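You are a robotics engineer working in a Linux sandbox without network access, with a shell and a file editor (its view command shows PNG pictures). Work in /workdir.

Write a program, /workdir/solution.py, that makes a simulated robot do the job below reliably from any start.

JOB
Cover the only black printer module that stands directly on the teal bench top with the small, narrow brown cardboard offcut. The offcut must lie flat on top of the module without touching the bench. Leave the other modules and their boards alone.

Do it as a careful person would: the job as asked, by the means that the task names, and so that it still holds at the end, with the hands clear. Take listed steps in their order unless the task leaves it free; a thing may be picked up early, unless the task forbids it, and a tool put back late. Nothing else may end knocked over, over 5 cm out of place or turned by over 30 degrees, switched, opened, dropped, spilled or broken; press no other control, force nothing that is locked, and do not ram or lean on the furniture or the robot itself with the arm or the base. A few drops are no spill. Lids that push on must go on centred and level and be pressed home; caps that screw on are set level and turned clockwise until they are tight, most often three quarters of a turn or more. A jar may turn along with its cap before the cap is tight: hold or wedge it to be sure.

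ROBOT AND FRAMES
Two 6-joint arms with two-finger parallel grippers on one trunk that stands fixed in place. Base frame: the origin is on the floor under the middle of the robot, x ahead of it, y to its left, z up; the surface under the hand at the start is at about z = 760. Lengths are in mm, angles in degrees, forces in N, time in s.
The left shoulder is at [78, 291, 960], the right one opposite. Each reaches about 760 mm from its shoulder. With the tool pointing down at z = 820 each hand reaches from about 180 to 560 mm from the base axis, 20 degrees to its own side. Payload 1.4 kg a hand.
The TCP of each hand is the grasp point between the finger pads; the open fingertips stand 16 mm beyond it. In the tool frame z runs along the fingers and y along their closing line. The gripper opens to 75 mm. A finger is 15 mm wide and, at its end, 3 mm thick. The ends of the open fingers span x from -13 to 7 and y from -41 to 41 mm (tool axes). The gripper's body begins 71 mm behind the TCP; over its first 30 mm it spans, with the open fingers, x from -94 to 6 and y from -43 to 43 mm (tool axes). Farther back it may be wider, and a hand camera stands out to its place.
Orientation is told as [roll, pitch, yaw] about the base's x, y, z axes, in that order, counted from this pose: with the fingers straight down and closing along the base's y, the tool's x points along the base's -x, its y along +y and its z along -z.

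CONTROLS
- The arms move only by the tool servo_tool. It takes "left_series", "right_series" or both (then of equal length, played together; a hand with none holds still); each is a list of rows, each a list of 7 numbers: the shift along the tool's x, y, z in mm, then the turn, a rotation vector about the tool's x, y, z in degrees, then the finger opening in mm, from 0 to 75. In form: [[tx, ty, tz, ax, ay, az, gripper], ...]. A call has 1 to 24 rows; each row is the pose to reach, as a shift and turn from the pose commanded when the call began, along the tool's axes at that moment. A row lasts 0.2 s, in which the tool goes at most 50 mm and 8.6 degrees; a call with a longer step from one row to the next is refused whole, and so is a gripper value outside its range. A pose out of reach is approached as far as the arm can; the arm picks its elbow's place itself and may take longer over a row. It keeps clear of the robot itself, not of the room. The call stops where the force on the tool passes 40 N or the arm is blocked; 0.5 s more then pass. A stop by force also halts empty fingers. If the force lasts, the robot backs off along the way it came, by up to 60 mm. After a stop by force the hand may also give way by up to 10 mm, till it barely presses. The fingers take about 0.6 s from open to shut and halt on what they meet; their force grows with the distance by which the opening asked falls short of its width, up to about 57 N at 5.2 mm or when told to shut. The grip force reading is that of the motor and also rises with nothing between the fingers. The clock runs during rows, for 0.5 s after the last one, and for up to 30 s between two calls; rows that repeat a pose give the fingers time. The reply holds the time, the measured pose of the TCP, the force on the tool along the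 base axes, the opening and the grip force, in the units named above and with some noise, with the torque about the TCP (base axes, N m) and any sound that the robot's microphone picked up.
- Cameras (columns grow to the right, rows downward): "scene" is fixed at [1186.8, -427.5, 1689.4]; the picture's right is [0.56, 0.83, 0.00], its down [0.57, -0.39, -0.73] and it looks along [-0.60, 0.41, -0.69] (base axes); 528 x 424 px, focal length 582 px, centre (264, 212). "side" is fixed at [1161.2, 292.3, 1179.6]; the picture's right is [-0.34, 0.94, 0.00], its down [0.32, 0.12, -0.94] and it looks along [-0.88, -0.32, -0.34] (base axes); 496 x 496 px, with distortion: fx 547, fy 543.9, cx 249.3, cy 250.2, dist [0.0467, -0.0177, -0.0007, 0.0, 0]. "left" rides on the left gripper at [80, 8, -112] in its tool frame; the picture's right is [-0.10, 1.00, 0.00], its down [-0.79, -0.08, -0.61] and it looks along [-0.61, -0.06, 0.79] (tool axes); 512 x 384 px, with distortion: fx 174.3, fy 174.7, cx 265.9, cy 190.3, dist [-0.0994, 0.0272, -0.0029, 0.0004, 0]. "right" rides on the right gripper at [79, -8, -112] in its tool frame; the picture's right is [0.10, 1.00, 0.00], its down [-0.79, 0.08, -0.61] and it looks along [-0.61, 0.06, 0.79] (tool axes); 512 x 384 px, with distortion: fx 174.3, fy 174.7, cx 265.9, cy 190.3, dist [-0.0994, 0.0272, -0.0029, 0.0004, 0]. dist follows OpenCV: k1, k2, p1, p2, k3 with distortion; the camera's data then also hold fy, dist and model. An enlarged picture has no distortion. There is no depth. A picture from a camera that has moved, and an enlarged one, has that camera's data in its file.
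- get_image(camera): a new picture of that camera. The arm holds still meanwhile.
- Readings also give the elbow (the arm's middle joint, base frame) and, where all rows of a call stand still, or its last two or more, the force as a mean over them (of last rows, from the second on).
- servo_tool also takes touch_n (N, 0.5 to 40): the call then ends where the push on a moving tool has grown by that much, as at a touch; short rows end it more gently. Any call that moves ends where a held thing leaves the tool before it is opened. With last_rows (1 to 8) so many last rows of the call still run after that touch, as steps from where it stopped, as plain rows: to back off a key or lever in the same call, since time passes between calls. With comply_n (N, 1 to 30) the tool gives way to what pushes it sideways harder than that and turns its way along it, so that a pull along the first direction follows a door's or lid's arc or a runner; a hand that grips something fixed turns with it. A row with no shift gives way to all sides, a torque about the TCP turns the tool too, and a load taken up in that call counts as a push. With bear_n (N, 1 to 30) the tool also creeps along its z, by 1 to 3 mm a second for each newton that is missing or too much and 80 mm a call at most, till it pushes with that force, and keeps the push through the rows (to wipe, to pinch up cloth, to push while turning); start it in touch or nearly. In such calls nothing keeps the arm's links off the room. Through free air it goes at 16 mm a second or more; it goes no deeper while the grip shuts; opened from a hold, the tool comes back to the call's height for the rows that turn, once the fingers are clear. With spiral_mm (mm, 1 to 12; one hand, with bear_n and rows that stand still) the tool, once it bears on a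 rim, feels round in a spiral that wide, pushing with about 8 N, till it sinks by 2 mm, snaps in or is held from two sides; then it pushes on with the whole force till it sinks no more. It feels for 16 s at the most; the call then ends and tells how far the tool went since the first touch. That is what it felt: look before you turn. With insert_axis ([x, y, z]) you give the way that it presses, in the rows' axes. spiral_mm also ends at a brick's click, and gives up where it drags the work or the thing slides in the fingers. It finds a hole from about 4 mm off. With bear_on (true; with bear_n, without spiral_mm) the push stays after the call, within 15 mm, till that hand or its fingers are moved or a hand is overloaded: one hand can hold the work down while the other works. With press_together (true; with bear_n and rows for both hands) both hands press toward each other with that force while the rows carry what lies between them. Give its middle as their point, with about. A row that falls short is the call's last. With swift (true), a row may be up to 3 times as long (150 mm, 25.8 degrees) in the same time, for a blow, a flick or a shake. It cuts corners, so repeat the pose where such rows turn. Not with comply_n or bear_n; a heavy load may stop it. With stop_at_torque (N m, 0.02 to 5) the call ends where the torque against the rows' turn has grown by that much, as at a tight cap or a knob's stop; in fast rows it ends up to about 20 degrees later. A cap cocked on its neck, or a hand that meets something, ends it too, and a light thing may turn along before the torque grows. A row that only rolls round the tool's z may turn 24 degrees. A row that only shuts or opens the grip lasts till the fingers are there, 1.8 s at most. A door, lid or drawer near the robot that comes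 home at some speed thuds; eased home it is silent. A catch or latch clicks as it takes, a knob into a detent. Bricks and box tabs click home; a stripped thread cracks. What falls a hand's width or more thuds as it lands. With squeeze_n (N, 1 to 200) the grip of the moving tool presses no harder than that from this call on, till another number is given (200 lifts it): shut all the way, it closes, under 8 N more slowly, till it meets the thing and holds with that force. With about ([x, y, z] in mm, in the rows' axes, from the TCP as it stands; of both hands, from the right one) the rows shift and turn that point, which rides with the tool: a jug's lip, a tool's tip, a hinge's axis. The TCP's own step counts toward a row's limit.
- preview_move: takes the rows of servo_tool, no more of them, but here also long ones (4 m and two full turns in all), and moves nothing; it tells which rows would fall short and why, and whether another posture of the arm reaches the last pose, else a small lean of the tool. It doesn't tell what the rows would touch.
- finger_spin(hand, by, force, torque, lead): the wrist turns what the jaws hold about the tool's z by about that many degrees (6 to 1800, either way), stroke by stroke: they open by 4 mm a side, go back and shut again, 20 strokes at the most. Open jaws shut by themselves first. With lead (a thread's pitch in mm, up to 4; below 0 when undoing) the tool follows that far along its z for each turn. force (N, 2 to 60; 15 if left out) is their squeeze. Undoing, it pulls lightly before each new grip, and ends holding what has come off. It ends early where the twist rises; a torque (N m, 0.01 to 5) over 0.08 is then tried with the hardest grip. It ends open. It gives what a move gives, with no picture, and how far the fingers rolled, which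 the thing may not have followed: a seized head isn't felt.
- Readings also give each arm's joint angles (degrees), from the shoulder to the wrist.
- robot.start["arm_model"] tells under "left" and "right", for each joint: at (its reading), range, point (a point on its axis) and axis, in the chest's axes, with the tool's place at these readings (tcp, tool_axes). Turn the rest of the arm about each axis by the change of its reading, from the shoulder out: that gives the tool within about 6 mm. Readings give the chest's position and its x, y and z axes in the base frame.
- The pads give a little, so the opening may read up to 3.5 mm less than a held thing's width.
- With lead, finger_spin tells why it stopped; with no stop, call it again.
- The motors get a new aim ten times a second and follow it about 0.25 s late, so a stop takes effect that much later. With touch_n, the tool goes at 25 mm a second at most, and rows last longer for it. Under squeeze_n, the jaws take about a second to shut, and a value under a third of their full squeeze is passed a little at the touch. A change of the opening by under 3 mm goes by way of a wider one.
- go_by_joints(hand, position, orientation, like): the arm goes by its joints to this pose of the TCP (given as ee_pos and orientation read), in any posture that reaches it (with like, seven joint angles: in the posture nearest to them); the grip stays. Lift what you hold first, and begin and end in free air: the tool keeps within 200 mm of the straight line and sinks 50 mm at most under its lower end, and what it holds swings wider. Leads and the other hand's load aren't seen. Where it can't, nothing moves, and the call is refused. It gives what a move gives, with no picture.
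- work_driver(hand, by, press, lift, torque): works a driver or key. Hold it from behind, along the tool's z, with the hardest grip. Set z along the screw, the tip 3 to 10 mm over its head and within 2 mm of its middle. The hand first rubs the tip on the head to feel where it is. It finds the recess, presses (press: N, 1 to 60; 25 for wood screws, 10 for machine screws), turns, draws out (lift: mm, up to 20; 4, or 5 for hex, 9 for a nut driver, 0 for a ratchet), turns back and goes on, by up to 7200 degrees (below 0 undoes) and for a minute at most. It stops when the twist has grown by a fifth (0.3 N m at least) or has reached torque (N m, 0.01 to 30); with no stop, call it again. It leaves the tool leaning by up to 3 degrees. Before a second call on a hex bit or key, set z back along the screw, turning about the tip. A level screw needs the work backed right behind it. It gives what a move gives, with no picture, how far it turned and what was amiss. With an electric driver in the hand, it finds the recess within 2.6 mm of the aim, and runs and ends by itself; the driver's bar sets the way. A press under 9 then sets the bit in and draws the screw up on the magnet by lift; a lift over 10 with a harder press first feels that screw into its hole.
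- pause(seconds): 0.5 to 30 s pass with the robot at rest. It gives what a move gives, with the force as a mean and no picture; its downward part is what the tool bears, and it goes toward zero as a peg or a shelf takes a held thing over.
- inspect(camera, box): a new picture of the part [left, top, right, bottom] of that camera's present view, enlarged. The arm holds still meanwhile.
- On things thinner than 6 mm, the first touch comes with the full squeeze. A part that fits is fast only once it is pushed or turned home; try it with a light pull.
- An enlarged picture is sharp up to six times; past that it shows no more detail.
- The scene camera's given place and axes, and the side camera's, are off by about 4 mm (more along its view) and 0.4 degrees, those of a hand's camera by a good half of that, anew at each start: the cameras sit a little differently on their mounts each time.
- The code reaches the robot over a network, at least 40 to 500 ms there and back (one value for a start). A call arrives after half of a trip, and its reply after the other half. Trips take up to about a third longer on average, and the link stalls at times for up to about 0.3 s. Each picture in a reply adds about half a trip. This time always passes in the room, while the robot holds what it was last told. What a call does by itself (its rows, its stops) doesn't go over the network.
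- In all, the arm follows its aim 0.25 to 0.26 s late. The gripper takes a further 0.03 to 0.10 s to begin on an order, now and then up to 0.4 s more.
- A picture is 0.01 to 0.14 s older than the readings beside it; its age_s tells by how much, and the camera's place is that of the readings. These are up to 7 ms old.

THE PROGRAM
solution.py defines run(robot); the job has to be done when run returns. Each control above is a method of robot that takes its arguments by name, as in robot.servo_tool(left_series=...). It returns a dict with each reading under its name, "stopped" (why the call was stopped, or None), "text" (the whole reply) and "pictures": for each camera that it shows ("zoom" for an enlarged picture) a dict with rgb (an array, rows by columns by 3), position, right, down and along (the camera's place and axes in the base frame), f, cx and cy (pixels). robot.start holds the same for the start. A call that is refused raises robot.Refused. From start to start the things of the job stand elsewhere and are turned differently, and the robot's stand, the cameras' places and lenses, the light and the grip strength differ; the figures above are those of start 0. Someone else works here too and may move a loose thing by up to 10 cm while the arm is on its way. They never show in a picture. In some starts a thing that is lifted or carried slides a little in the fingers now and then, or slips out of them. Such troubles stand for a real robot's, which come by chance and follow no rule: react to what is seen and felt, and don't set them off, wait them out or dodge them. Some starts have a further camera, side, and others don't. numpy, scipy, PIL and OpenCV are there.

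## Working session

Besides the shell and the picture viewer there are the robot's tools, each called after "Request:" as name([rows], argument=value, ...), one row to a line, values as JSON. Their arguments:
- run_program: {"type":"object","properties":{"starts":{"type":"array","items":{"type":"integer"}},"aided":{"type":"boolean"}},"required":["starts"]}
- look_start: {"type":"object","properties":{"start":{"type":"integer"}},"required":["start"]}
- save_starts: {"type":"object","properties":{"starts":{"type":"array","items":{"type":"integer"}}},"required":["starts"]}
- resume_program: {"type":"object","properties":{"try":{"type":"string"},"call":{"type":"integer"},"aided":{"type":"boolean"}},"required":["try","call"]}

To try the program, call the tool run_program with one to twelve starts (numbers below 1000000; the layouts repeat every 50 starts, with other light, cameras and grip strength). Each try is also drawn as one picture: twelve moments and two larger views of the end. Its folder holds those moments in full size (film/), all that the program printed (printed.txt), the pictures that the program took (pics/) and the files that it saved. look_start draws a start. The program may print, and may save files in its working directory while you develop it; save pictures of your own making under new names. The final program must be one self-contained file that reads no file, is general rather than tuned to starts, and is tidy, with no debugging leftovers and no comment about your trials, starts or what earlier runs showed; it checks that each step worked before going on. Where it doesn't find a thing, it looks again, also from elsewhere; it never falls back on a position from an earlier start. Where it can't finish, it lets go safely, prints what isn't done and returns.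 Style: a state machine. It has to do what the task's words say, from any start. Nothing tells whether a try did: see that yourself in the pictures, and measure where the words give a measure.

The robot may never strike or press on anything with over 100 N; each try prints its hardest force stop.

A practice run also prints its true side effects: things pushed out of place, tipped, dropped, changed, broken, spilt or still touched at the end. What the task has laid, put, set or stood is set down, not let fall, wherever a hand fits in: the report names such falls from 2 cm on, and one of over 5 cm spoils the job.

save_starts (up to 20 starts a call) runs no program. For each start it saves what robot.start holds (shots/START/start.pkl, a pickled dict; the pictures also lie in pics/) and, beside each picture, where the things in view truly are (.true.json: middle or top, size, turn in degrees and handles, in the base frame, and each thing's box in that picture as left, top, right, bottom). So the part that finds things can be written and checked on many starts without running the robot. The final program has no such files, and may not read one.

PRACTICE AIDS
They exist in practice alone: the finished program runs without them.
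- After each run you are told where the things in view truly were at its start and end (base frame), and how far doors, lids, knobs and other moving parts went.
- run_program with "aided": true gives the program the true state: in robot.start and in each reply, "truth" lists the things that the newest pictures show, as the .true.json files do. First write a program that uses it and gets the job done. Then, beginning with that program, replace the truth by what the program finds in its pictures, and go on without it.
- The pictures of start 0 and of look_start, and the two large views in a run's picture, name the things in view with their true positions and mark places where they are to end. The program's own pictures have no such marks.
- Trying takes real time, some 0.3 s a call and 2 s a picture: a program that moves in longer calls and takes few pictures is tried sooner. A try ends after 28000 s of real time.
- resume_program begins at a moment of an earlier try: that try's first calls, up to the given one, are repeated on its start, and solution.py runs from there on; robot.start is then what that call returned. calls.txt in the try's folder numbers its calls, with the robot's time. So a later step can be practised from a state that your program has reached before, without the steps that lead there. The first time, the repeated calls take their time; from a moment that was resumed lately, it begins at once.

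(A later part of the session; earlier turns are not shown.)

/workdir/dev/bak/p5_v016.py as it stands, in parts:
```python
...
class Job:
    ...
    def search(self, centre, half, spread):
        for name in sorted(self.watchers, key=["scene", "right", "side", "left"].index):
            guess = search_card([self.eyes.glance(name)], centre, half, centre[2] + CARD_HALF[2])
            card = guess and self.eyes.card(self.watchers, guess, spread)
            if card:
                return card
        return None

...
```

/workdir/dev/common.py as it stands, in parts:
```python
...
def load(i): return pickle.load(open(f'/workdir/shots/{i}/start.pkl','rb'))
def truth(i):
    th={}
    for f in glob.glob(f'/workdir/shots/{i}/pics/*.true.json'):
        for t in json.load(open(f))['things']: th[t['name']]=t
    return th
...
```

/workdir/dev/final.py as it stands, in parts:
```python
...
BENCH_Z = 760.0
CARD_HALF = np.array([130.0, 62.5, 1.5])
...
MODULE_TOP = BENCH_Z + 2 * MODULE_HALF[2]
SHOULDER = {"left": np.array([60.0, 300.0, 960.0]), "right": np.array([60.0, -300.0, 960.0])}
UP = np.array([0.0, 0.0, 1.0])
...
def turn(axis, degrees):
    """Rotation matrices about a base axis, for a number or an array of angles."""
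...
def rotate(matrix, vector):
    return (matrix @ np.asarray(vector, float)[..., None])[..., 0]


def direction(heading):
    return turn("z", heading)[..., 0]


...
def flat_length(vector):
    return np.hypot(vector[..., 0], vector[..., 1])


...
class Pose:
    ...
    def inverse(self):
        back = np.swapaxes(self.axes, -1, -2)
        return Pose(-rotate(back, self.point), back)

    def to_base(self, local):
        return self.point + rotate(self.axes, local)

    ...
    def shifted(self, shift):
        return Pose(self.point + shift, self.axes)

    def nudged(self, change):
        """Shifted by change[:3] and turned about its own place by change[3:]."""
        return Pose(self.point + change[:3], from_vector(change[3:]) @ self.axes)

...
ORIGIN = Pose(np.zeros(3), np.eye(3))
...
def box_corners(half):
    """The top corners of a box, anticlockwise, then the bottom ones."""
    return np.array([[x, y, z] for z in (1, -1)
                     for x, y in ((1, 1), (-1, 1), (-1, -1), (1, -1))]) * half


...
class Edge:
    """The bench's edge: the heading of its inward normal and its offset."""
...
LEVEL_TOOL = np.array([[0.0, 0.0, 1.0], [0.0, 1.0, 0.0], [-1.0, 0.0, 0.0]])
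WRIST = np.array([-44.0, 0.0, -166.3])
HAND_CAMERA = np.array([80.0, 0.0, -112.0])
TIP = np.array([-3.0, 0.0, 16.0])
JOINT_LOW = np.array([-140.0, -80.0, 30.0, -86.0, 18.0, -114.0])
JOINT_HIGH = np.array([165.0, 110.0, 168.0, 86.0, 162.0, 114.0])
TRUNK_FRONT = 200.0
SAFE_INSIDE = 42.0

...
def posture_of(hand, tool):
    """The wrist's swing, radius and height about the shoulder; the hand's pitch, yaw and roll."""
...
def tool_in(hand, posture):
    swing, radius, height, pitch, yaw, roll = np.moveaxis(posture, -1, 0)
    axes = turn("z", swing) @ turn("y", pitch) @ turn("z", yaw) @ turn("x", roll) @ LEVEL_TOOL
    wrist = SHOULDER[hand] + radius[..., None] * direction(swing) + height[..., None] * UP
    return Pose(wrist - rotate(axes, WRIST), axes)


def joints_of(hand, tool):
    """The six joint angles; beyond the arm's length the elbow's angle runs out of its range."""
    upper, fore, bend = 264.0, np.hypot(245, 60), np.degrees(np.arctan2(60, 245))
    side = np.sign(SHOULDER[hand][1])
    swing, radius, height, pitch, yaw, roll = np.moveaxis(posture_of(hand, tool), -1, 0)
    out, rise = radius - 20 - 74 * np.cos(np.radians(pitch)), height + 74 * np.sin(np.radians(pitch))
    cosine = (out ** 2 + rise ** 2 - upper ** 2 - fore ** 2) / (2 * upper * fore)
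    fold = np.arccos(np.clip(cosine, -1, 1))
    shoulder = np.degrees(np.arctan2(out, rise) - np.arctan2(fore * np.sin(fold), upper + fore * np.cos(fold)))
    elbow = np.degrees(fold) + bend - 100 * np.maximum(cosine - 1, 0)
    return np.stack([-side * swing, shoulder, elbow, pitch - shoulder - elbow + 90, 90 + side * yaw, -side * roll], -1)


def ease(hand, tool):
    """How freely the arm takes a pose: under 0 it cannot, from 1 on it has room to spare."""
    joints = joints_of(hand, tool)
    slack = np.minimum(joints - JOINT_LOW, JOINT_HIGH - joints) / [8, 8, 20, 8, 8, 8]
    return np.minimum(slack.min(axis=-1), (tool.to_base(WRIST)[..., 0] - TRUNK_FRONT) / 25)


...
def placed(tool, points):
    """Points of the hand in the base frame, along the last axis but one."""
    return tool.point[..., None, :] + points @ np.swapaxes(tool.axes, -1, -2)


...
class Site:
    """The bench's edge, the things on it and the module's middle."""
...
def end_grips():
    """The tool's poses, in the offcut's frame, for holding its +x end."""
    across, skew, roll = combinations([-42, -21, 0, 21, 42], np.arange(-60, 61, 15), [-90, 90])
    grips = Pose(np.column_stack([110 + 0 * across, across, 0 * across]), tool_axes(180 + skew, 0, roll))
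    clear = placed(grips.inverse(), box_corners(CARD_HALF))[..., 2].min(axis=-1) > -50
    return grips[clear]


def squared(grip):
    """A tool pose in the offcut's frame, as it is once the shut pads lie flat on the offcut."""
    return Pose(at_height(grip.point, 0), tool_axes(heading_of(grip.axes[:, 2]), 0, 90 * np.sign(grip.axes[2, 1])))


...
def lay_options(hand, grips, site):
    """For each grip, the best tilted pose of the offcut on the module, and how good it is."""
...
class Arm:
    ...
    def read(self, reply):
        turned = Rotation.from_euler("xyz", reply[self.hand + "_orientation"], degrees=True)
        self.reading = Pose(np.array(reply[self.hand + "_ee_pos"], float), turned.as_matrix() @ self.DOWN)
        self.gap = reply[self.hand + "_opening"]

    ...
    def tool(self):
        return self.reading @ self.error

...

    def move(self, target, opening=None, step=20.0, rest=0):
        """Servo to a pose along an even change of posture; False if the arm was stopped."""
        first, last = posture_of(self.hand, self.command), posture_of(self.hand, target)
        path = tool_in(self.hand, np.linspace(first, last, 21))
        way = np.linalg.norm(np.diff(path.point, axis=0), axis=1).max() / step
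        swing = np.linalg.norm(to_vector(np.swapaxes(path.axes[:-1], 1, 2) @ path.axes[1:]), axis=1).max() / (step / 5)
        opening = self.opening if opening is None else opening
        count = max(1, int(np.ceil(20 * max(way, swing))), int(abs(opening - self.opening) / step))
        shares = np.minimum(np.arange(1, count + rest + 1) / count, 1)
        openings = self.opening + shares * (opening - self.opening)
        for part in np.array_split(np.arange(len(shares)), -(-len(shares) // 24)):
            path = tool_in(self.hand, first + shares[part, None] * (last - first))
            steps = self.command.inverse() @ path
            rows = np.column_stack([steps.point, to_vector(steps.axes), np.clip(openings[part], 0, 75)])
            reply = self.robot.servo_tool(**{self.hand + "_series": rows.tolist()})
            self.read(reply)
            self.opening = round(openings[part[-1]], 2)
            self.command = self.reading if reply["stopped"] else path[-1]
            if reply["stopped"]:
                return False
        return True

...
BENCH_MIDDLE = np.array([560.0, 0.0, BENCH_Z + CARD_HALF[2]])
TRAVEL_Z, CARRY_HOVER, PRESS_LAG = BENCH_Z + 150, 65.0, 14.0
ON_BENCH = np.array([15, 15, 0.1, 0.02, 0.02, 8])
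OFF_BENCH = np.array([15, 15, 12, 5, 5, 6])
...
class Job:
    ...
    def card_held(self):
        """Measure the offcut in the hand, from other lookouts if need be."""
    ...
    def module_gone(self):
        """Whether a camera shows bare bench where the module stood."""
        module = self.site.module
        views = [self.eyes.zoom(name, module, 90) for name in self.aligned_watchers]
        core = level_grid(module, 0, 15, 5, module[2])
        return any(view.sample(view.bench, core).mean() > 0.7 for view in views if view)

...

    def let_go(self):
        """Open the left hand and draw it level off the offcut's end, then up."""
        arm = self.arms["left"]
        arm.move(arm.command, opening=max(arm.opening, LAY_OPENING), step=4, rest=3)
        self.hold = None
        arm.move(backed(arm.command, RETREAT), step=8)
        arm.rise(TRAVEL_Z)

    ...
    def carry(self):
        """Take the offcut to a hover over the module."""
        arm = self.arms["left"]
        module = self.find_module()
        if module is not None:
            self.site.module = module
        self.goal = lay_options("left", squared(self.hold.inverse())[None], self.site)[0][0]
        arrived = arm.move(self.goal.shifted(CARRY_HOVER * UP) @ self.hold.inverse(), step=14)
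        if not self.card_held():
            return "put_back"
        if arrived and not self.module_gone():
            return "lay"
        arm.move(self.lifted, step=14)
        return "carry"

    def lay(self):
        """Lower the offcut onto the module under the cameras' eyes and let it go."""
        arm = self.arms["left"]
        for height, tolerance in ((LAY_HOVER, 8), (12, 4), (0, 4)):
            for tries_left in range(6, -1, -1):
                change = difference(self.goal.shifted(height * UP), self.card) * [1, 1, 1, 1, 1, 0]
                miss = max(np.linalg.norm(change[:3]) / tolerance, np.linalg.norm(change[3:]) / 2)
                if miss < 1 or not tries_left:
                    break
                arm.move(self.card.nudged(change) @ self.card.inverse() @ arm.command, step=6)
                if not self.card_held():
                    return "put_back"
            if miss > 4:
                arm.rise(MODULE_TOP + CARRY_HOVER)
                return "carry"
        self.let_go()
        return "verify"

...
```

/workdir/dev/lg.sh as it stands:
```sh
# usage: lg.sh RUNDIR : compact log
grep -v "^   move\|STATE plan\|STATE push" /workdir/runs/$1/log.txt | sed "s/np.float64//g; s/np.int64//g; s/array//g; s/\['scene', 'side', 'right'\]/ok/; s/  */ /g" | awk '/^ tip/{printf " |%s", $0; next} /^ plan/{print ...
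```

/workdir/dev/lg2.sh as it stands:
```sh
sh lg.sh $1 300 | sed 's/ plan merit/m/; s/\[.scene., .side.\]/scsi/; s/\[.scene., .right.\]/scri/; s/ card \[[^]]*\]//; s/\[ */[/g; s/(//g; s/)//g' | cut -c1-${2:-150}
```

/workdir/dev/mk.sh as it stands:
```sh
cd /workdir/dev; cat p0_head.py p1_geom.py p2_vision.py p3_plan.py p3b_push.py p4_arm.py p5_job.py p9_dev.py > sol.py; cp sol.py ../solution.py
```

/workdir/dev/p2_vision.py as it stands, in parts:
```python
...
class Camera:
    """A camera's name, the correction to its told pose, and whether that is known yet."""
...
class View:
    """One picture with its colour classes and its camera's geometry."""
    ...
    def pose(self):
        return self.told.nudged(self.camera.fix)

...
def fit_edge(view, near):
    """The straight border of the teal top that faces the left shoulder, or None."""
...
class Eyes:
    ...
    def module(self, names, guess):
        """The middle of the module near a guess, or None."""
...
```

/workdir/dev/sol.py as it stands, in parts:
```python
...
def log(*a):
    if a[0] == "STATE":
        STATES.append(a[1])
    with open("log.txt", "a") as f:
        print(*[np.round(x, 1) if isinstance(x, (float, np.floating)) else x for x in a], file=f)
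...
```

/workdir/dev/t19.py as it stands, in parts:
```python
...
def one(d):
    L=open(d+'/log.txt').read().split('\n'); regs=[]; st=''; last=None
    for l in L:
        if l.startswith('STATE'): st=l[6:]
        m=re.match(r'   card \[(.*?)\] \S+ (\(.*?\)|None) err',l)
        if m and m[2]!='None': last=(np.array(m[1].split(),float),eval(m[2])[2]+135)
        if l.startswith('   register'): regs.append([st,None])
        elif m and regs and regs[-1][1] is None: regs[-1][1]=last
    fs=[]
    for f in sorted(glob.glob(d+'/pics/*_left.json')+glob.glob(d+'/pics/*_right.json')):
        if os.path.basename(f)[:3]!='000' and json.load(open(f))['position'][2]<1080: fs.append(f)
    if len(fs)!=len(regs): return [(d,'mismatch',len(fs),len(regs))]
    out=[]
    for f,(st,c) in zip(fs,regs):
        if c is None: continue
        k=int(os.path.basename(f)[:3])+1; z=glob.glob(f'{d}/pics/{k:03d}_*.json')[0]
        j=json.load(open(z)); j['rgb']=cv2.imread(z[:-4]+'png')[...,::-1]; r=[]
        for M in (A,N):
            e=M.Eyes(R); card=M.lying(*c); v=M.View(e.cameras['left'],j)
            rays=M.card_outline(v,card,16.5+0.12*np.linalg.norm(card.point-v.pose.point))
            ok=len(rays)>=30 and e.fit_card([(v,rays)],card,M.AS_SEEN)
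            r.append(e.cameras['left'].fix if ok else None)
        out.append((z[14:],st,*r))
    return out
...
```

View /workdir/dev/m.png

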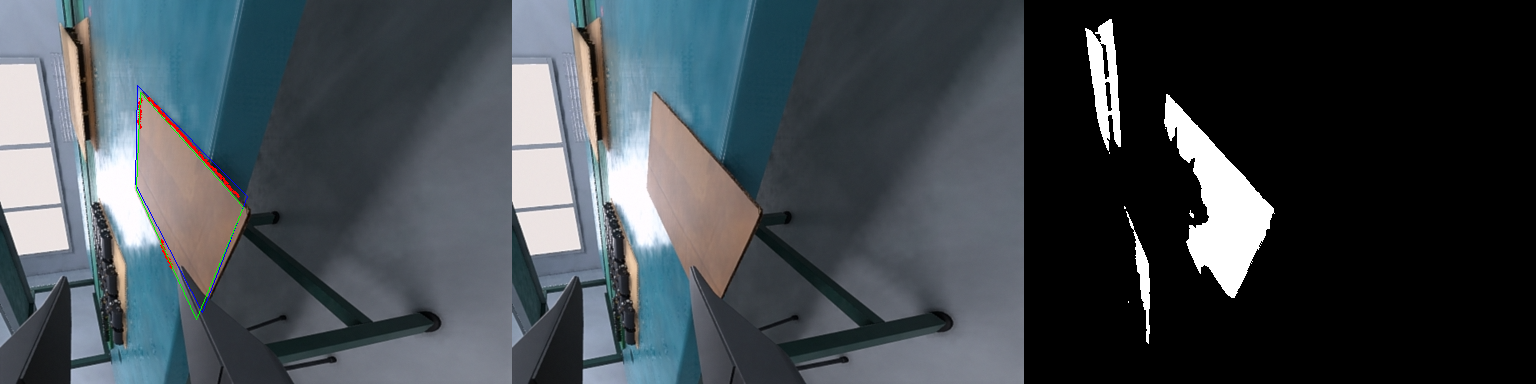

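```bash
cd /workdir/dev; python3 - <<'EOF'
s=open('t19.py').read()
s=s.replace("k=int(os.path.basename(f)[:3])+1; z=glob.glob(f'{d}/pics/{k:03d}_*.json')[0]","al=sorted(glob.glob(d+'/pics/*[a-z].json')); al=[a for a in al if 'true' not in a]; z=al[al.index(f)+1]")
open('t19.py','w').write(s)
EOF
time OMP_NUM_THREADS=1 python3 t19.py
```

```text
('/workdir/runs/018_start25', 'mismatch', 8, 4)
('/workdir/runs/018_start26', 'mismatch', 3, 2)
('/workdir/runs/018_start27', 'mismatch', 4, 3)
('/workdir/runs/018_start28', 'mismatch', 5, 3)
('/workdir/runs/018_start29', 'mismatch', 2, 1)
('/workdir/runs/018_start50', 'mismatch', 5, 3)
('/workdir/runs/018_start51', 'mismatch', 5, 3)
('/workdir/runs/018_start52', 'mismatch', 5, 3)
('/workdir/runs/018_start54', 'mismatch', 5, 3)
('/workdir/runs/018_start58', 'mismatch', 7, 4)
('/workdir/runs/018_start64', 'mismatch', 5, 3)
('/workdir/runs/018_start70', 'mismatch', 2, 1)
('/workdir/runs/019_start25', 'mismatch', 3, 2)
('/workdir/runs/019_start29', 'mismatch', 8, 5)
('/workdir/runs/019_start70', 'mismatch', 8, 6)
('/workdir/runs/021_start151', 'mismatch', 3, 2)
('/workdir/runs/021_start154', 'mismatch', 5, 3)
('/workdir/runs/021_start155', 'mismatch', 7, 4)
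('/workdir/runs/021_start158', 'mismatch', 6, 4)
('/workdir/runs/021_start159', 'mismatch', 5, 3)
('/workdir/runs/021_start160', 'mismatch', 3, 2)
('/workdir/runs/021_start165', 'mismatch', 5, 3)
('/workdir/runs/021_start166', 'mismatch', 3, 2)
('/workdir/runs/021_start168', 'mismatch', 3, 2)
('/workdir/runs/021_start169', 'mismatch', 5, 3)
('/workdir/runs/022_start158', 'mismatch', 10, 6)
('/workdir/runs/022_start164', 'mismatch', 5, 3)
('/workdir/runs/022_start170', 'mismatch', 6, 4)
('/workdir/runs/022_start171', 'mismatch', 5, 3)
('/workdir/runs/022_start172', 'mismatch', 3, 2)
('/workdir/runs/022_start173', 'mismatch', 5, 3)
('/workdir/runs/022_start174', 'mismatch', 5, 3)
('/workdir/runs/022_start175', 'mismatch', 3, 2)
('/workdir/runs/022_start176', 'mismatch', 5, 3)
('/workdir/runs/022_start177', 'mismatch', 3, 2)
('/workdir/runs/022_start178', 'mismatch', 5, 3)
('/workdir/runs/022_start179', 'mismatch', 6, 4)
('/workdir/runs/023_start176', 'mismatch', 5, 3)
('/workdir/runs/023_start200', 'mismatch', 5, 3)
('/workdir/runs/023_start202', 'mismatch', 3, 2)
('/workdir/runs/023_start203', 'mismatch', 3, 2)
('/workdir/runs/023_start206', 'mismatch', 5, 3)
('/workdir/runs/023_start208', 'mismatch', 24, 12)
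('/workdir/runs/023_start211', 'mismatch', 5, 3)
('/workdir/runs/023_start212', 'mismatch', 4, 3)
('/workdir/runs/023_start213', 'mismatch', 3, 2)
('/workdir/runs/023_start214', 'mismatch', 5, 3)
('/workdir/runs/023_start224', 'mismatch', 5, 3)
('/workdir/runs/023_start229', 'mismatch', 8, 5)
('/workdir/runs/024_start208', 'mismatch', 7, 4)
('/workdir/runs/024_start254', 'mismatch', 5, 3)
('/workdir/runs/024_start258', 'mismatch', 7, 4)
('/workdir/runs/024_start264', 'mismatch', 5, 3)
('/workdir/runs/024_start270', 'mismatch', 7, 5)
('/workdir/runs/024_start274', 'mismatch', 7, 5)
('/workdir/runs/024_start275', 'mismatch', 3, 2)
('/workdir/runs/024_start279', 'mismatch', 7, 5)
('/workdir/runs/024_start308', 'mismatch', 7, 4)
('/workdir/runs/024_start314', 'mismatch', 7, 4)
('/workdir/runs/024_start324', 'mismatch', 5, 3)
('/workdir/runs/024_start358', 'mismatch', 6, 4)
('/workdir/runs/027_start46', 'mismatch', 5, 3)
('/workdir/runs/027_start47', 'mismatch', 5, 4)
4
real	0m1.249s
user	0m0.877s
sys	0m0.367s
```

```bash
cd /workdir/dev && python3 - <<'EOF'
s=open('t19.py').read()
s=s.replace("    if len(fs)!=len(regs)","""    al=[a for a in sorted(glob.glob(d+'/pics/*[a-z].json')) if 'true' not in a]; g=[]
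    for f in fs:
        if not g or al.index(f)!=al.index(g[-1])+1: g.append(f)
    fs=g
    if len(fs)!=len(regs)""")
open('t19.py','w').write(s)
EOF
time OMP_NUM_THREADS=1 python3 t19.py | cut -c1-200 | head -50
```

```text
018_start27/pics/093_zoom.json pinch [ 4.2 -4.9  5.6 -6.1  2.9 -3.2] [ 2.5  0.2 -0.4 -4.4  1.8 -0.7]
018_start51/pics/089_zoom.json pinch [13.8 -4.6 12.9 -8.6  0.5 -7.5] [ 1.2  0.7  0.8 -1.  -1.  -2. ]
021_start151/pics/059_zoom.json pinch [-2.4 -3.5 -0.3 -1.  -1.7 -5. ] [-3.4 -0.2 -7.1  1.3 -2.6 -1.7]
021_start154/pics/033_left.json touch_down None None
021_start155/pics/032_left.json touch_down None None
021_start160/pics/069_zoom.json pinch [-0.6  2.4 -3.5 -2.8 -0.8 -2.4] [-1.1  0.   0.4 -2.   0.1 -1.8]
021_start165/pics/032_left.json touch_down None None
021_start169/pics/032_left.json touch_down [-11.6 -28.   23.3  -2.3  -8.4  -0.4] [-11.6 -28.   23.3  -2.3  -8.4  -0.4]
022_start171/pics/032_left.json touch_down [ 26.3 -10.2  -5.1  -6.  -11.5   4. ] None
024_start254/pics/027_left.json touch_down None None
027_start46/pics/121_zoom.json pinch [ 5.6 -2.4  0.9 -6.9  1.8 -0.7] [-2.8 -2.2 -4.1 -3.1  0.5 -0.4]
027_start47/pics/129_right.json touch_down [-16.6  -7.6 -26.    8.4  -8.5  -3.1] None
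213
real	0m14.012s
user	0m20.936s
sys	0m3.027s
```

```bash
cd /workdir/dev && cat t10.py; grep -l "layouts.pkl" *.py; grep -n "layouts" t[1-8].py e*.py | head
```

```text
# offline closed-loop push simulation with noise: t10.py KINDS "range" [verbose]
exec(open('sol.py').read().split('# DEV hooks')[0])
import pickle,time,sys,resource
from multiprocessing import Pool
np.set_printoptions(precision=1,suppress=True,linewidth=250)
L=pickle.load(open('layouts.pkl','rb'))
class NoClutter:
    def gap(s,p): return np.full(p.shape[:-1],500.)
def sim(card,tip,way,d,nrm,c,phi):
    for _ in range(int(d/2)):
        tip=tip+2*way; n=direction(card.yaw+nrm); loc=at_height(card.to_local(tip),0)
        pen=loc@direction(nrm)+np.abs(direction(nrm))@CARD_HALF
        if pen<=0 or abs(loc@direction(nrm+90))>np.abs(direction(nrm+90))@CARD_HALF+3: continue
        q=np.cross(UP,at_height(tip-card.point,0))/c; st=way-q*(q@way)/(1+q@q)
        f=direction(card.yaw+nrm+np.clip(wrap(heading_of(st)-card.yaw-nrm),-phi,phi)); w=q@f; k=pen/((f+q*w)@n)
        card=lying(card.point+k*f,card.yaw+np.degrees(k*w/c))
    return card,tip
def trial(site,P,card,r):
    st=lambda c:'(%d,%d,%d)'%(site.edge.along(c.point),site.edge.inside(c.point),wrap(c.yaw-135,180))
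    P.earlier_contacts.clear(); s=st(card); push=None; low=site.edge.inside(card.point); T=0; n=0
    for n in range(90):
        seen=lying(card.point+r.normal(0,.7,3),card.yaw+r.normal(0,.3))
        m=pinch_options('left',seen[None],site)[-1][0]; cost=pinch_cost(m); o=[]
        if push: o+=P.go_on(seen,tip+err,push)
        if cost>40 and not (o and o[0].cost<push.cost-5): o+=P.start(seen)
        new=min((x for x in o if x.cost<cost),key=lambda x:x.cost,default=None)
        if push and (new is None or new.fresh): card,_=sim(card,tip,push.way,r.uniform(0,9),push.normal,c,phi)
        push=new
        if push is None: break
        if push.fresh:
            P.earlier_contacts.append(push.contact); err=at_height(r.normal(0,4,3),0); tip=push.contact-START_GAP*push.way-err; c=r.uniform(92,125); phi=r.uniform(3,14); T+=1
            s+=' %s%s'%(st(card) if len(sys.argv)>3 else '',push.hand[0])
        gap=max(card_gap(seen,tip+err)-6,0)+10*push.fresh
        way=direction(heading_of(push.way)+r.normal(0,3))
        card,tip=sim(card,tip,way,min(push.length,45)+gap-(8 if push.fresh else r.normal(0,2)),push.normal,c,phi); s+='.'
        low=min(low,site.edge.inside(card.point))
    m=pinch_options('left',card[None],site)[-1][0]; low=min(low,site.edge.inside(card.point))
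    return ('FAIL' if m<-.3 or low<8 else 'weak' if m<0.1 else 'ok'),T,n,'%s %s m%.2f low%d'%(s,st(card),m,low)
def one(i):
    r=np.random.default_rng(i); p,yaw,mod,off=L[i%30]; site=Site(Edge(-45,off),NoClutter(),mod); t=time.process_time(); P=PushPlanner(site,[]); t=time.process_time()-t
    out=[]
    for kind in sys.argv[1].split(','):
        if kind=='start': card=lying(p,yaw)
        if kind=='spin': card=lying(p,r.uniform(0,180))
        if kind=='hard': card=lying(site.edge.place(r.uniform(330,600),r.uniform(55,75)),135+r.uniform(55,125))
        if kind=='edge': card=lying(site.edge.place(r.uniform(450,760),r.uniform(15,50)),135+r.uniform(-90,90))
        if kind=='mod': card=lying(mod+np.append(r.uniform(-110,110,2),0),r.uniform(0,180))
        if kind=='way':
            h=r.uniform(heading_of(mod-SHOULDER['left']),0); card=lying(SHOULDER['left']+direction(h)*r.uniform(600,820),h+r.uniform(-40,40))
        if kind=='shift':
            while True:
                card=lying(p+direction(r.uniform(0,360))*r.uniform(50,100),yaw+r.uniform(-30,30))
                if site.edge.inside(card.point)>45: break
        out.append((kind,i,*trial(site,P,card,r)))
    return out,t,resource.getrusage(0).ru_maxrss//1024
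if __name__=='__main__':
  al=[]
  with Pool(2) as pool:
    for out,t,mem in pool.imap(one,eval(sys.argv[2])):
        for o in out:
            al.append(o)
            if len(sys.argv)>3 or o[2]!='ok' or o[3]>4: print(*o,flush=True)
  print('t',round(t,1),'MB',mem)
  for k in dict.fromkeys(o[0] for o in al):
    a=[o for o in al if o[0]==k]; print(k,len(a),{v:sum(o[2]==v for o in a) for v in ('ok','weak','FAIL')},'T %.1f steps %.1f'%(np.mean([o[3] for o in a]),np.mean([o[4] for o in a])))
t10.py
t4.py
t5.py
t7.py
t4.py:4:L=pickle.load(open('layouts.pkl','rb'))
t5.py:4:L=pickle.load(open('layouts.pkl','rb'))
t7.py:4:L=pickle.load(open('layouts.pkl','rb'))
```

Request:
save_starts(starts=[30,31,32,33,34,35,36,37,38,39,40,41,42,43,44,45,46,47,48,49])

```text
shots/30: start.pkl, pics/000_scene.true.json, pics/000_right.true.json, pics/000_left.true.json, pics/000_side.true.json
shots/31: start.pkl, pics/000_scene.true.json, pics/000_right.true.json, pics/000_left.true.json, pics/000_side.true.json
shots/32: start.pkl, pics/000_scene.true.json, pics/000_right.true.json, pics/000_left.true.json, pics/000_side.true.json
shots/33: start.pkl, pics/000_scene.true.json, pics/000_right.true.json, pics/000_left.true.json, pics/000_side.true.json
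shots/34: start.pkl, pics/000_scene.true.json, pics/000_right.true.json, pics/000_left.true.json, pics/000_side.true.json
shots/35: start.pkl, pics/000_scene.true.json, pics/000_right.true.json, pics/000_left.true.json, pics/000_side.true.json
shots/36: start.pkl, pics/000_scene.true.json, pics/000_right.true.json, pics/000_left.true.json, pics/000_side.true.json
shots/37: start.pkl, pics/000_scene.true.json, pics/000_right.true.json, pics/000_left.true.json, pics/000_side.true.json
shots/38: start.pkl, pics/000_scene.true.json, pics/000_right.true.json, pics/000_left.true.json, pics/000_side.true.json
shots/39: start.pkl, pics/000_scene.true.json, pics/000_right.true.json, pics/000_left.true.json, pics/000_side.true.json
shots/40: start.pkl, pics/000_scene.true.json, pics/000_right.true.json, pics/000_left.true.json, pics/000_side.true.json
shots/41: start.pkl, pics/000_scene.true.json, pics/000_right.true.json, pics/000_left.true.json, pics/000_side.true.json
shots/42: start.pkl, pics/000_scene.true.json, pics/000_right.true.json, pics/000_left.true.json, pics/000_side.true.json
shots/43: start.pkl, pics/000_scene.true.json, pics/000_right.true.json, pics/000_left.true.json, pics/000_side.true.json
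shots/44: start.pkl, pics/000_scene.true.json, pics/000_right.true.json, pics/000_left.true.json, pics/000_side.true.json
shots/45: start.pkl, pics/000_scene.true.json, pics/000_right.true.json, pics/000_left.true.json, pics/000_side.true.json
shots/46: start.pkl, pics/000_scene.true.json, pics/000_right.true.json, pics/000_left.true.json, pics/000_side.true.json
shots/47: start.pkl, pics/000_scene.true.json, pics/000_right.true.json, pics/000_left.true.json, pics/000_side.true.json
shots/48: start.pkl, pics/000_scene.true.json, pics/000_right.true.json, pics/000_left.true.json, pics/000_side.true.json
shots/49: start.pkl, pics/000_scene.true.json, pics/000_right.true.json, pics/000_left.true.json, pics/000_side.true.json
```

```bash
cd /workdir/dev && python3 - <<'EOF'
def sub(f,a,b,n=1):
    s=open(f).read(); assert s.count(a)==n,(f,a,s.count(a)); open(f,'w').write(s.replace(a,b))
P='p3_plan.py'
sub(P,'''WRIST = np.array([-44.0, 0.0, -166.3])
HAND_CAMERA = np.array([80.0, 0.0, -112.0])
''','''WRIST, WRIST_LINK = np.array([-44.0, 0.0, -166.3]), 74.0
HAND_CAMERA, HAND_BACK = np.array([80.0, 0.0, -112.0]), np.array([-94.0, 0.0, -85.0])
''')
sub(P,'''    out, rise = radius - 20 - 74 * np.cos(np.radians(pitch)), height + 74 * np.sin(np.radians(pitch))
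''','''    out = radius - 20 - WRIST_LINK * np.cos(np.radians(pitch))
    rise = height + WRIST_LINK * np.sin(np.radians(pitch))
''')
sub(P,'''def ease(hand, tool):''','''def trunk_gap(hand, tool):
    """How far the wrist, its motor and the hand keep before the trunk, or above its shoulder beam."""
    swing, _, _, pitch, _, _ = np.moveaxis(posture_of(hand, tool), -1, 0)
    wrist = tool.to_base(WRIST)
    motor = wrist - WRIST_LINK * rotate(turn("z", swing), turn("y", pitch)[..., 0])
    limits = ((wrist, 200, np.inf), (motor, 212, 925), (tool.to_base(HAND_CAMERA), 190, 888),
              (tool.to_base(HAND_BACK), 182, 925))
    return np.min([np.maximum(point[..., 0] - front, point[..., 2] - top) for point, front, top in limits], axis=0)


def ease(hand, tool):''')
sub(P,'''(tool.to_base(WRIST)[..., 0] - TRUNK_FRONT) / 25)''','''trunk_gap(hand, tool) / 25)''')
sub(P,'''TRUNK_FRONT = 200.0
''','')
A='p4_arm.py'
sub(A,'''    def move(self, target, opening=None, step=20.0, rest=0):
        """Servo to a pose along an even change of posture; False if the arm was stopped."""
        first, last = posture_of(self.hand, self.command), posture_of(self.hand, target)
        path = tool_in(self.hand, np.linspace(first, last, 21))
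''','''    def path_to(self, target, shares=np.linspace(0, 1, 21)):
        """The poses at these shares of an even change of posture."""
        first, last = posture_of(self.hand, self.command), posture_of(self.hand, target)
        return tool_in(self.hand, first + shares[:, None] * (last - first))

    def move(self, target, opening=None, step=20.0, rest=0):
        """Servo to a pose; False if the arm was stopped or fell well short."""
        path = self.path_to(target)
''')
sub(A,'''        openings = self.opening + shares * (opening - self.opening)
        for part in np.array_split(np.arange(len(shares)), -(-len(shares) // 24)):
            path = tool_in(self.hand, first + shares[part, None] * (last - first))
            steps = self.command.inverse() @ path
''','''        path, openings = self.path_to(target, shares), self.opening + shares * (opening - self.opening)
        for part in np.array_split(np.arange(len(shares)), -(-len(shares) // 24)):
            steps = self.command.inverse() @ path[part]
''')
sub(A,'''            self.command = self.reading if reply["stopped"] else path[-1]
''','''            self.command = path[part[-1]]
''')
sub(A,'''            if reply["stopped"]:
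                return False
''','''            if reply["stopped"] or "out of reach" in reply["text"]:
                self.command = self.reading
                return not reply["stopped"] and np.linalg.norm(target.point - self.reading.point) < 15
''')
J='p5_job.py'
sub(J,'''TRAVEL_Z, CARRY_HOVER, PRESS_LAG = BENCH_Z + 150, 65.0, 14.0
''','''TRAVEL_Z, CARRY_Z, CARRY_HOVER, PRESS_LAG = BENCH_Z + 150, MODULE_TOP + 30, 65.0, 14.0
''')
sub(J,'''    def let_go(self):''','''    def bring(self, target):
        """Move the hand that holds the offcut, raised so that the offcut passes above all things."""
        arm = self.arms["left"]
        corners = placed(arm.path_to(target) @ arm.error @ self.hold, box_corners(CARD_HALF))
        lift = CARRY_Z - corners[..., 2].min()
        log("   bring lift %.0f" % lift)  # DEV
        detour = [pose.shifted(lift * UP) for pose in (arm.command, target) if lift > 0]
        return all(arm.move(pose, step=14) for pose in (*detour, target))

    def let_go(self):''')
sub(J,'''        """Take the offcut to a hover over the module."""
        arm = self.arms["left"]
''','''        """Take the offcut to a hover over the module; the hand sags anew there, so aim twice."""
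''')
sub(J,'''        self.goal = lay_options("left", squared(self.hold.inverse())[None], self.site)[0][0]
        arrived = arm.move(self.goal.shifted(CARRY_HOVER * UP) @ self.hold.inverse(), step=14)
        if not self.card_held():
            return "put_back"
        if arrived and not self.module_gone():
            return "lay"
        arm.move(self.lifted, step=14)
''','''        for _ in range(2):
            grip = (self.arms["left"].error @ self.hold).inverse()
            self.goal = lay_options("left", grip[None], self.site)[0][0]
            log("   lay merit %.2f" % lay_options("left", grip[None], self.site)[1][0], posture_of("left", self.goal @ grip))  # DEV
            arrived = self.bring(self.goal.shifted(CARRY_HOVER * UP) @ grip)
            if not self.card_held():
                return "put_back"
        if arrived and not self.module_gone():
            return "lay"
        self.bring(self.lifted)
''')
sub(J,'''            arm.rise(MODULE_TOP + CARRY_HOVER)
            arm.move(self.lifted, step=14)
''','''            self.bring(self.lifted)
''')
EOF
python3 mkfinal.py; cat p0_head.py p1_geom.py p2_vision.py p3_plan.py p3b_push.py p4_arm.py p5_job.py p9_dev.py > sol.py
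cat > t20.py <<'EOF'
from common import *
exec(open('final.py').read())
import re
np.set_printoptions(precision=2,suppress=True,linewidth=200)
L=pickle.load(open('layouts.pkl','rb'))
# beam model against the preview data
D=pickle.load(open(glob.glob('/workdir/runs/032_*/prev.pkl')[0],'rb')); bad=[];ok=[]
for post,text in D:
    m=re.search(r'\(row (\d+): (.*?); short by',text); k=int(m[1])-1 if m else 24
    g=trunk_gap('left',tool_in('left',post)); ok+=list(g[2:k])
    if m and 'body' in m[2]: bad.append(g[k])
print('gap at first short row, max',np.sort(bad)[-5:],' gap of reachable rows, pct',np.percentile(ok,[0,1,5]))
for i in range(30,50):
    s=load(i); t=truth(i); c=t['cardboard offcut']; m=t['printer module']
    mod=np.array(m['centre'])+turn('z',m['yaw'])@[0,-10.5,0]
    # bench position from the screw tray / cord offset is not needed: fit the edge in the scene picture
    e=None
    for n in ('scene','side','right','left'):
        if n in s['pictures']:
            e=e or fit_edge(View(Camera(n,np.zeros(6)),s['pictures'][n]),np.array(c['centre']))
    L[i]=(np.array(c['centre']),c['yaw'],mod,e and e.offset+ (np.array(c['centre'])@(direction(-45)-direction(e.heading))))
    print(i,L[i],e and round(e.heading,1))
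print(L[3]); pickle.dump(L,open('layouts50.pkl','wb'))
EOF
OMP_NUM_THREADS=1 python3 t20.py
```

```text
unused: ['_', '__getitem__', '__init__', '__matmul__', 'carry', 'lay', 'pinch', 'plan', 'survey', 'touch_down', 'verify']
undefined: ['trouble']
suspect: [] lines 1446
gap at first short row, max [-1.91 -1.85 -1.67 -1.46 -0.79]  gap of reachable rows, pct [-33.21 -18.68  -2.96]
30 (array([503.,  47., 761.]), -9.0, array([ 679.09, -278.89,  776.  ]), np.float64(228.00243227266282)) -45.0
31 (array([665., 137., 761.]), 48.0, array([ 604.8 , -103.97,  776.  ]), np.float64(192.88735711092244)) -45.2
32 (array([606., 148., 761.]), 97.0, array([ 612.73, -290.93,  776.  ]), np.float64(226.0733984203451)) -45.0
33 (array([506.,  76., 761.]), -161.0, array([ 605.01, -116.76,  776.  ]), np.float64(236.00975195594165)) -44.9
34 (array([491., 113., 761.]), 60.0, array([ 678.2 , -118.24,  776.  ]), np.float64(191.1573498694445)) -44.6
35 (array([587., 208., 761.]), 47.0, array([ 555.42, -116.72,  776.  ]), np.float64(184.1880141148635)) -45.2
36 (array([472.,  97., 761.]), -176.0, array([ 576.39, -171.68,  776.  ]), np.float64(178.8438203312775)) -45.0
37 (array([598., 215., 761.]), -60.0, array([ 536.8 , -174.24,  776.  ]), np.float64(126.75331529380801)) -45.0
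38 (array([463.,  17., 761.]), 124.0, array([ 600.34, -300.82,  776.  ]), np.float64(232.4878882284152)) -45.1
39 (array([518., 136., 761.]), -64.0, array([ 419.59, -227.27,  776.  ]), np.float64(181.71385241150293)) -44.8
40 (array([593., 155., 761.]), 13.0, array([ 510.49, -239.45,  776.  ]), np.float64(229.4175934427584)) -45.0
41 (array([508., 154., 761.]), 64.0, array([ 631.36, -236.77,  776.  ]), np.float64(181.8903577124274)) -44.6
42 (array([552., 228., 761.]), -137.0, array([668.77, -88.36, 776.  ]), np.float64(177.59984895703454)) -45.3
43 (array([622.,  76., 761.]), -6.0, array([ 621.6 , -202.98,  776.  ]), np.float64(240.55240239568224)) -44.8
44 (array([551., 222., 761.]), 37.0, array([ 634.23, -125.64,  776.  ]), np.float64(176.57983670655315)) -45.3
45 (array([408.,  98., 761.]), 160.0, array([ 524.99, -245.24,  776.  ]), np.float64(127.10139574874216)) -45.2
46 (array([367.,  -9., 761.]), -9.0, array([ 533.03, -259.8 ,  776.  ]), np.float64(188.36527990247143)) -44.6
47 (array([554., 105., 761.]), -55.0, array([ 545.3 , -198.87,  776.  ]), np.float64(246.481883628276)) -44.4
48 (array([550.,  21., 761.]), 162.0, array([ 681.04, -208.25,  776.  ]), np.float64(180.78081570104877)) -44.9
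49 (array([544., 111., 761.]), -107.0, array([ 675.31, -107.  ,  776.  ]), np.float64(224.5012022666879)) -44.9
(array([520. , 134. , 761.5]), 119.0, array([608.36, -83.17, 776.  ]), 176.48544109392063)
```

```bash
cd /workdir/dev && cp layouts50.pkl layouts.pkl && sed -i 's/L\[i%30\]/L[i%50]/' t10.py && cat > t21.py <<'EOF'
import pickle
exec(open('final.py').read())
np.set_printoptions(precision=2,suppress=True,linewidth=200)
L=pickle.load(open('layouts.pkl','rb'))
class NoClutter:
    def gap(s,p): return np.full(p.shape[:-1],500.)
G=end_grips(); r=np.random.default_rng(0)
for i in range(50):
    p,yaw,mod,off=L[i]; site=Site(Edge(-45,off),NoClutter(),mod)
    c,m=lay_options('left',G,site); good=m>0.3
    worst=[]
    for k in range(6):
        Gp=G[good]@ORIGIN.nudged(np.r_[r.normal(0,6,3),r.normal(0,3,3)])
        worst.append(lay_options('left',Gp,site)[1].min() if good.any() else -9)
    if m.max()<0.9 or good.mean()<0.7 or min(worst)<0: print(i,mod[:2].round(),'radius %.0f'%flat_length(mod-SHOULDER['left']),'best %.2f good %.2f'%(m.max(),good.mean()),'perturbed min',np.array(worst))
EOF
OMP_NUM_THREADS=1 python3 t21.py; time OMP_NUM_THREADS=1 timeout 560 python3 t10.py start "range(0,50,3)"
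```

```text
2 [ 461. -221.] radius 658 best 0.94 good 1.00 perturbed min [-0.26  0.21  0.38  0.05 -0.62 -0.4 ]
6 [ 484. -152.] radius 620 best 0.92 good 0.88 perturbed min [-1.59  0.02 -0.96 -0.67  0.16 -0.77]
8 [ 458. -187.] radius 629 best 0.92 good 0.93 perturbed min [-0.95  0.34 -3.13  0.39  0.44 -0.41]
12 [ 719. -246.] radius 856 best 0.98 good 0.69 perturbed min [ 0.3  -0.2   0.34  0.05  0.3  -0.11]
13 [ 544. -158.] radius 667 best 0.94 good 1.00 perturbed min [-0.13  0.43  0.67  0.69 -0.44  0.89]
19 [ 528. -185.] radius 674 best 0.95 good 1.00 perturbed min [ 0.89  0.81 -0.09  0.8   0.47  0.7 ]
20 [ 523. -186.] radius 671 best 0.94 good 1.00 perturbed min [ 0.52  0.16  0.41  0.76 -0.37 -0.39]
21 [ 555. -112.] radius 644 best 0.94 good 1.00 perturbed min [ 0.47  0.25  0.44  0.03  0.47 -0.13]
23 [ 573. -137.] radius 674 best 0.95 good 1.00 perturbed min [ 0.89  0.72  0.75  0.82  0.89 -0.08]
24 [ 456. -233.] radius 664 best 0.94 good 1.00 perturbed min [ 0.89 -0.49  0.28  0.77  0.52  0.12]
29 [614.  25.] radius 619 best 0.92 good 1.00 perturbed min [ 0.78  0.53 -1.12  0.23  0.8  -0.28]
30 [ 679. -279.] radius 848 best 1.00 good 0.83 perturbed min [ 0.59  0.07 -1.23  0.13 -0.01  0.16]
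35 [ 555. -117.] radius 647 best 0.94 good 1.00 perturbed min [-0.22 -0.37  0.7   0.42  0.53  0.03]
39 [ 420. -227.] radius 638 best 0.92 good 0.98 perturbed min [ 0.63  0.13  0.38 -0.1  -0.7   0.37]
40 [ 510. -239.] radius 703 best 0.97 good 1.00 perturbed min [ 0.58 -0.17  0.89  0.89  0.83  0.89]
47 [ 545. -199.] radius 696 best 0.96 good 1.00 perturbed min [-0.19  0.72  0.9   0.89  0.89  0.9 ]
t 37.0 MB 190
start 17 {'ok': 17, 'weak': 0, 'FAIL': 0} T 1.5 steps 5.4
real	6m13.714s
user	5m2.880s
sys	6m35.504s
```

```bash
cd /workdir/dev && cat p9c_faults.py mk2.sh; for d in ../runs/02[1-7]_*; do [ -f $d/pics/000_side.png ] || [ -f $d/pics/000_side.json ] || echo -n "noside:$d "; done; sh mk.sh
```

```text
# DEV: hide the side camera at about half of the starts
_run2 = run
def run(robot):
    has = "side" in robot.start["pictures"]
    hide = int(robot.start["pictures"]["scene"]["position"][0] * 10) % 2
    print("side:", has, "hidden:", hide)
    if hide:
        init = Eyes.__init__
        class R:
            start = {"pictures": {k: v for k, v in robot.start["pictures"].items() if k != "side"}}
        def new(self, rob):
            init(self, R); self.robot = rob
        Eyes.__init__ = new
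    _run2(robot)
```

Request:
run_program(starts=[447], aided=true)

```text
start 447: the program ran to its end; ended at 97 s after 80 calls; force stops 0; side effects: none; picture: runs/034_start447/film.png
truly, at the start (base frame, mm): cardboard offcut middle [554.0, 105.0, 761.0], turned -55.0 degrees; printer module middle [554.0, -193.0, 776.0], turned -56.0 degrees; small module board middle [563.0, -188.0, 761.0], turned -56.0 degrees; screwdriver cord middle [438.0, -491.0, 766.0]
truly, at the end (base frame, mm): cardboard offcut middle [540.0, -200.0, 793.0], turned -73.0 degrees; printer module middle [554.0, -193.0, 776.0], turned -56.0 degrees; screwdriver cord middle [438.0, -491.0, 766.0]; supply switch middle [254.0, -619.0, 819.0], turned to 11.0 degrees (shut -11.0, open 11.0)
truly, parts that move: supply switch turns from -11 (shut) to 11 (open) degrees: 11 at the start, 11 to 11 on the way, 11 at the end
The offcut lies flat on the module.
SPCLV
```

```bash
cd /workdir/dev && sh lg2.sh 034_start447 170; grep -c "out of reach" ../runs/034_start447/log.txt; cat sol.py p9c_faults.py > ../solution.py
```

```text
STATE survey
 None err [-0.9 -2.7 0.5] -0.3 0 ['scene', 'side', 'right']
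 module [539.2 -203.2 776. ] err [0.2 -7.4] edge -45.2, 234, 84 {'right': [-1.2, 3. , -3.4, 0.6, 1.4, -1. ], 'left': [-7.5, -0.7, -1.1, -3.2, 2.9, 3.1]} |m 0.43 None
STATE pinch
 register True [1.4 -0.6 0.8 -3.5 3. 0.1]
 464, 84, -10 err [-0.9 -3.3 0.5] -0.2 0 ok
 464, 84, -10 err [-0.9 -3.3 0.5] -0.3 0 ok
 13.5 464, 82, -10 err [-1.7 -2.6 0.4] -0.3 14 ok
 grip [112.2 38.7 -0. ] tilt 13.5 [-2.1 -2.8 -3.1 0.5 1.4 -0. ]
STATE carry
 module [539.7 -203.7 776. ] err [0.8 -7.4] edge None {'right': [-2.8, 3. , -3.4, 0.6, 1.3, -1.1], 'left': [2.3, 0.4, 4.7, -3.5, 3. , 0.1]}
 lay merit 0.92 [-30.9 462.8 -131. 7.7 -40.2 -79.8]
 bring lift -8
 7.6 246, 289, -28 err [-0.5 -3.8 1.4] -0.5 8 ok
 grip [111.4 43.4 4.2] tilt 7.6 [4.1 2.9 -6.1 1.4 -0.2 -0. ]
 lay merit 0.92 [-31.4 460.2 -131. 6. -39.8 -81.6]
 bring lift -16
 6.2 241, 291, -28 err [-0.4 -3.8 1. ] 0.3 6 ok
 grip [111.4 43.7 3.9] tilt 6.2 [0.3 0.1 0.2 0.1 -0. 0. ]
 bare [0.0, 0.01, 0.0]
STATE lay
 lay 35.0 [-1. -1.9 -32.8 -0.3 0.1 0. ]
 6.3 239, 291, -28 err [-0.8 -3.9 1.3] 0.2 6 ok
 grip [111.2 44.5 4. ] tilt 6.3 [0.6 0.4 0. 0. -0.1 -0. ]
 lay 35.0 [0.5 0.2 3. -0.3 -0.2 0. ]
 lay 12 [0.5 0.2 -20. -0.3 -0.2 0. ]
 6.1 239, 292, -28 err [-0.3 -4.2 0.9] 0.3 6 ok
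 grip [111.5 44.5 4.2] tilt 6.1 [0. -0.3 -0.2 -0. 0. -0. ]
 lay 12 [-0.1 0.5 0.4 -0. -0.3 0. ]
 lay 0 [-0.1 0.5 -11.6 -0. -0.3 0. ]
 5.7 239, 291, -28 err [-0.7 -4. 0.7] 0.3 6 ok
 grip [111.4 44.5 4.2] tilt 5.7 [-0. 0.1 0. -0.1 0.1 -0. ]
 lay 0 [0.4 0.3 -1.4 0.3 0.1 0. ]
STATE verify
 0.2 240, 290, -28 err [-0.9 -2.6 1.4] 0.3 0 ['scene', 'side', 'right']
 verify [-0.6, 1.1, 0.9], 0.19807164308093353
0
```

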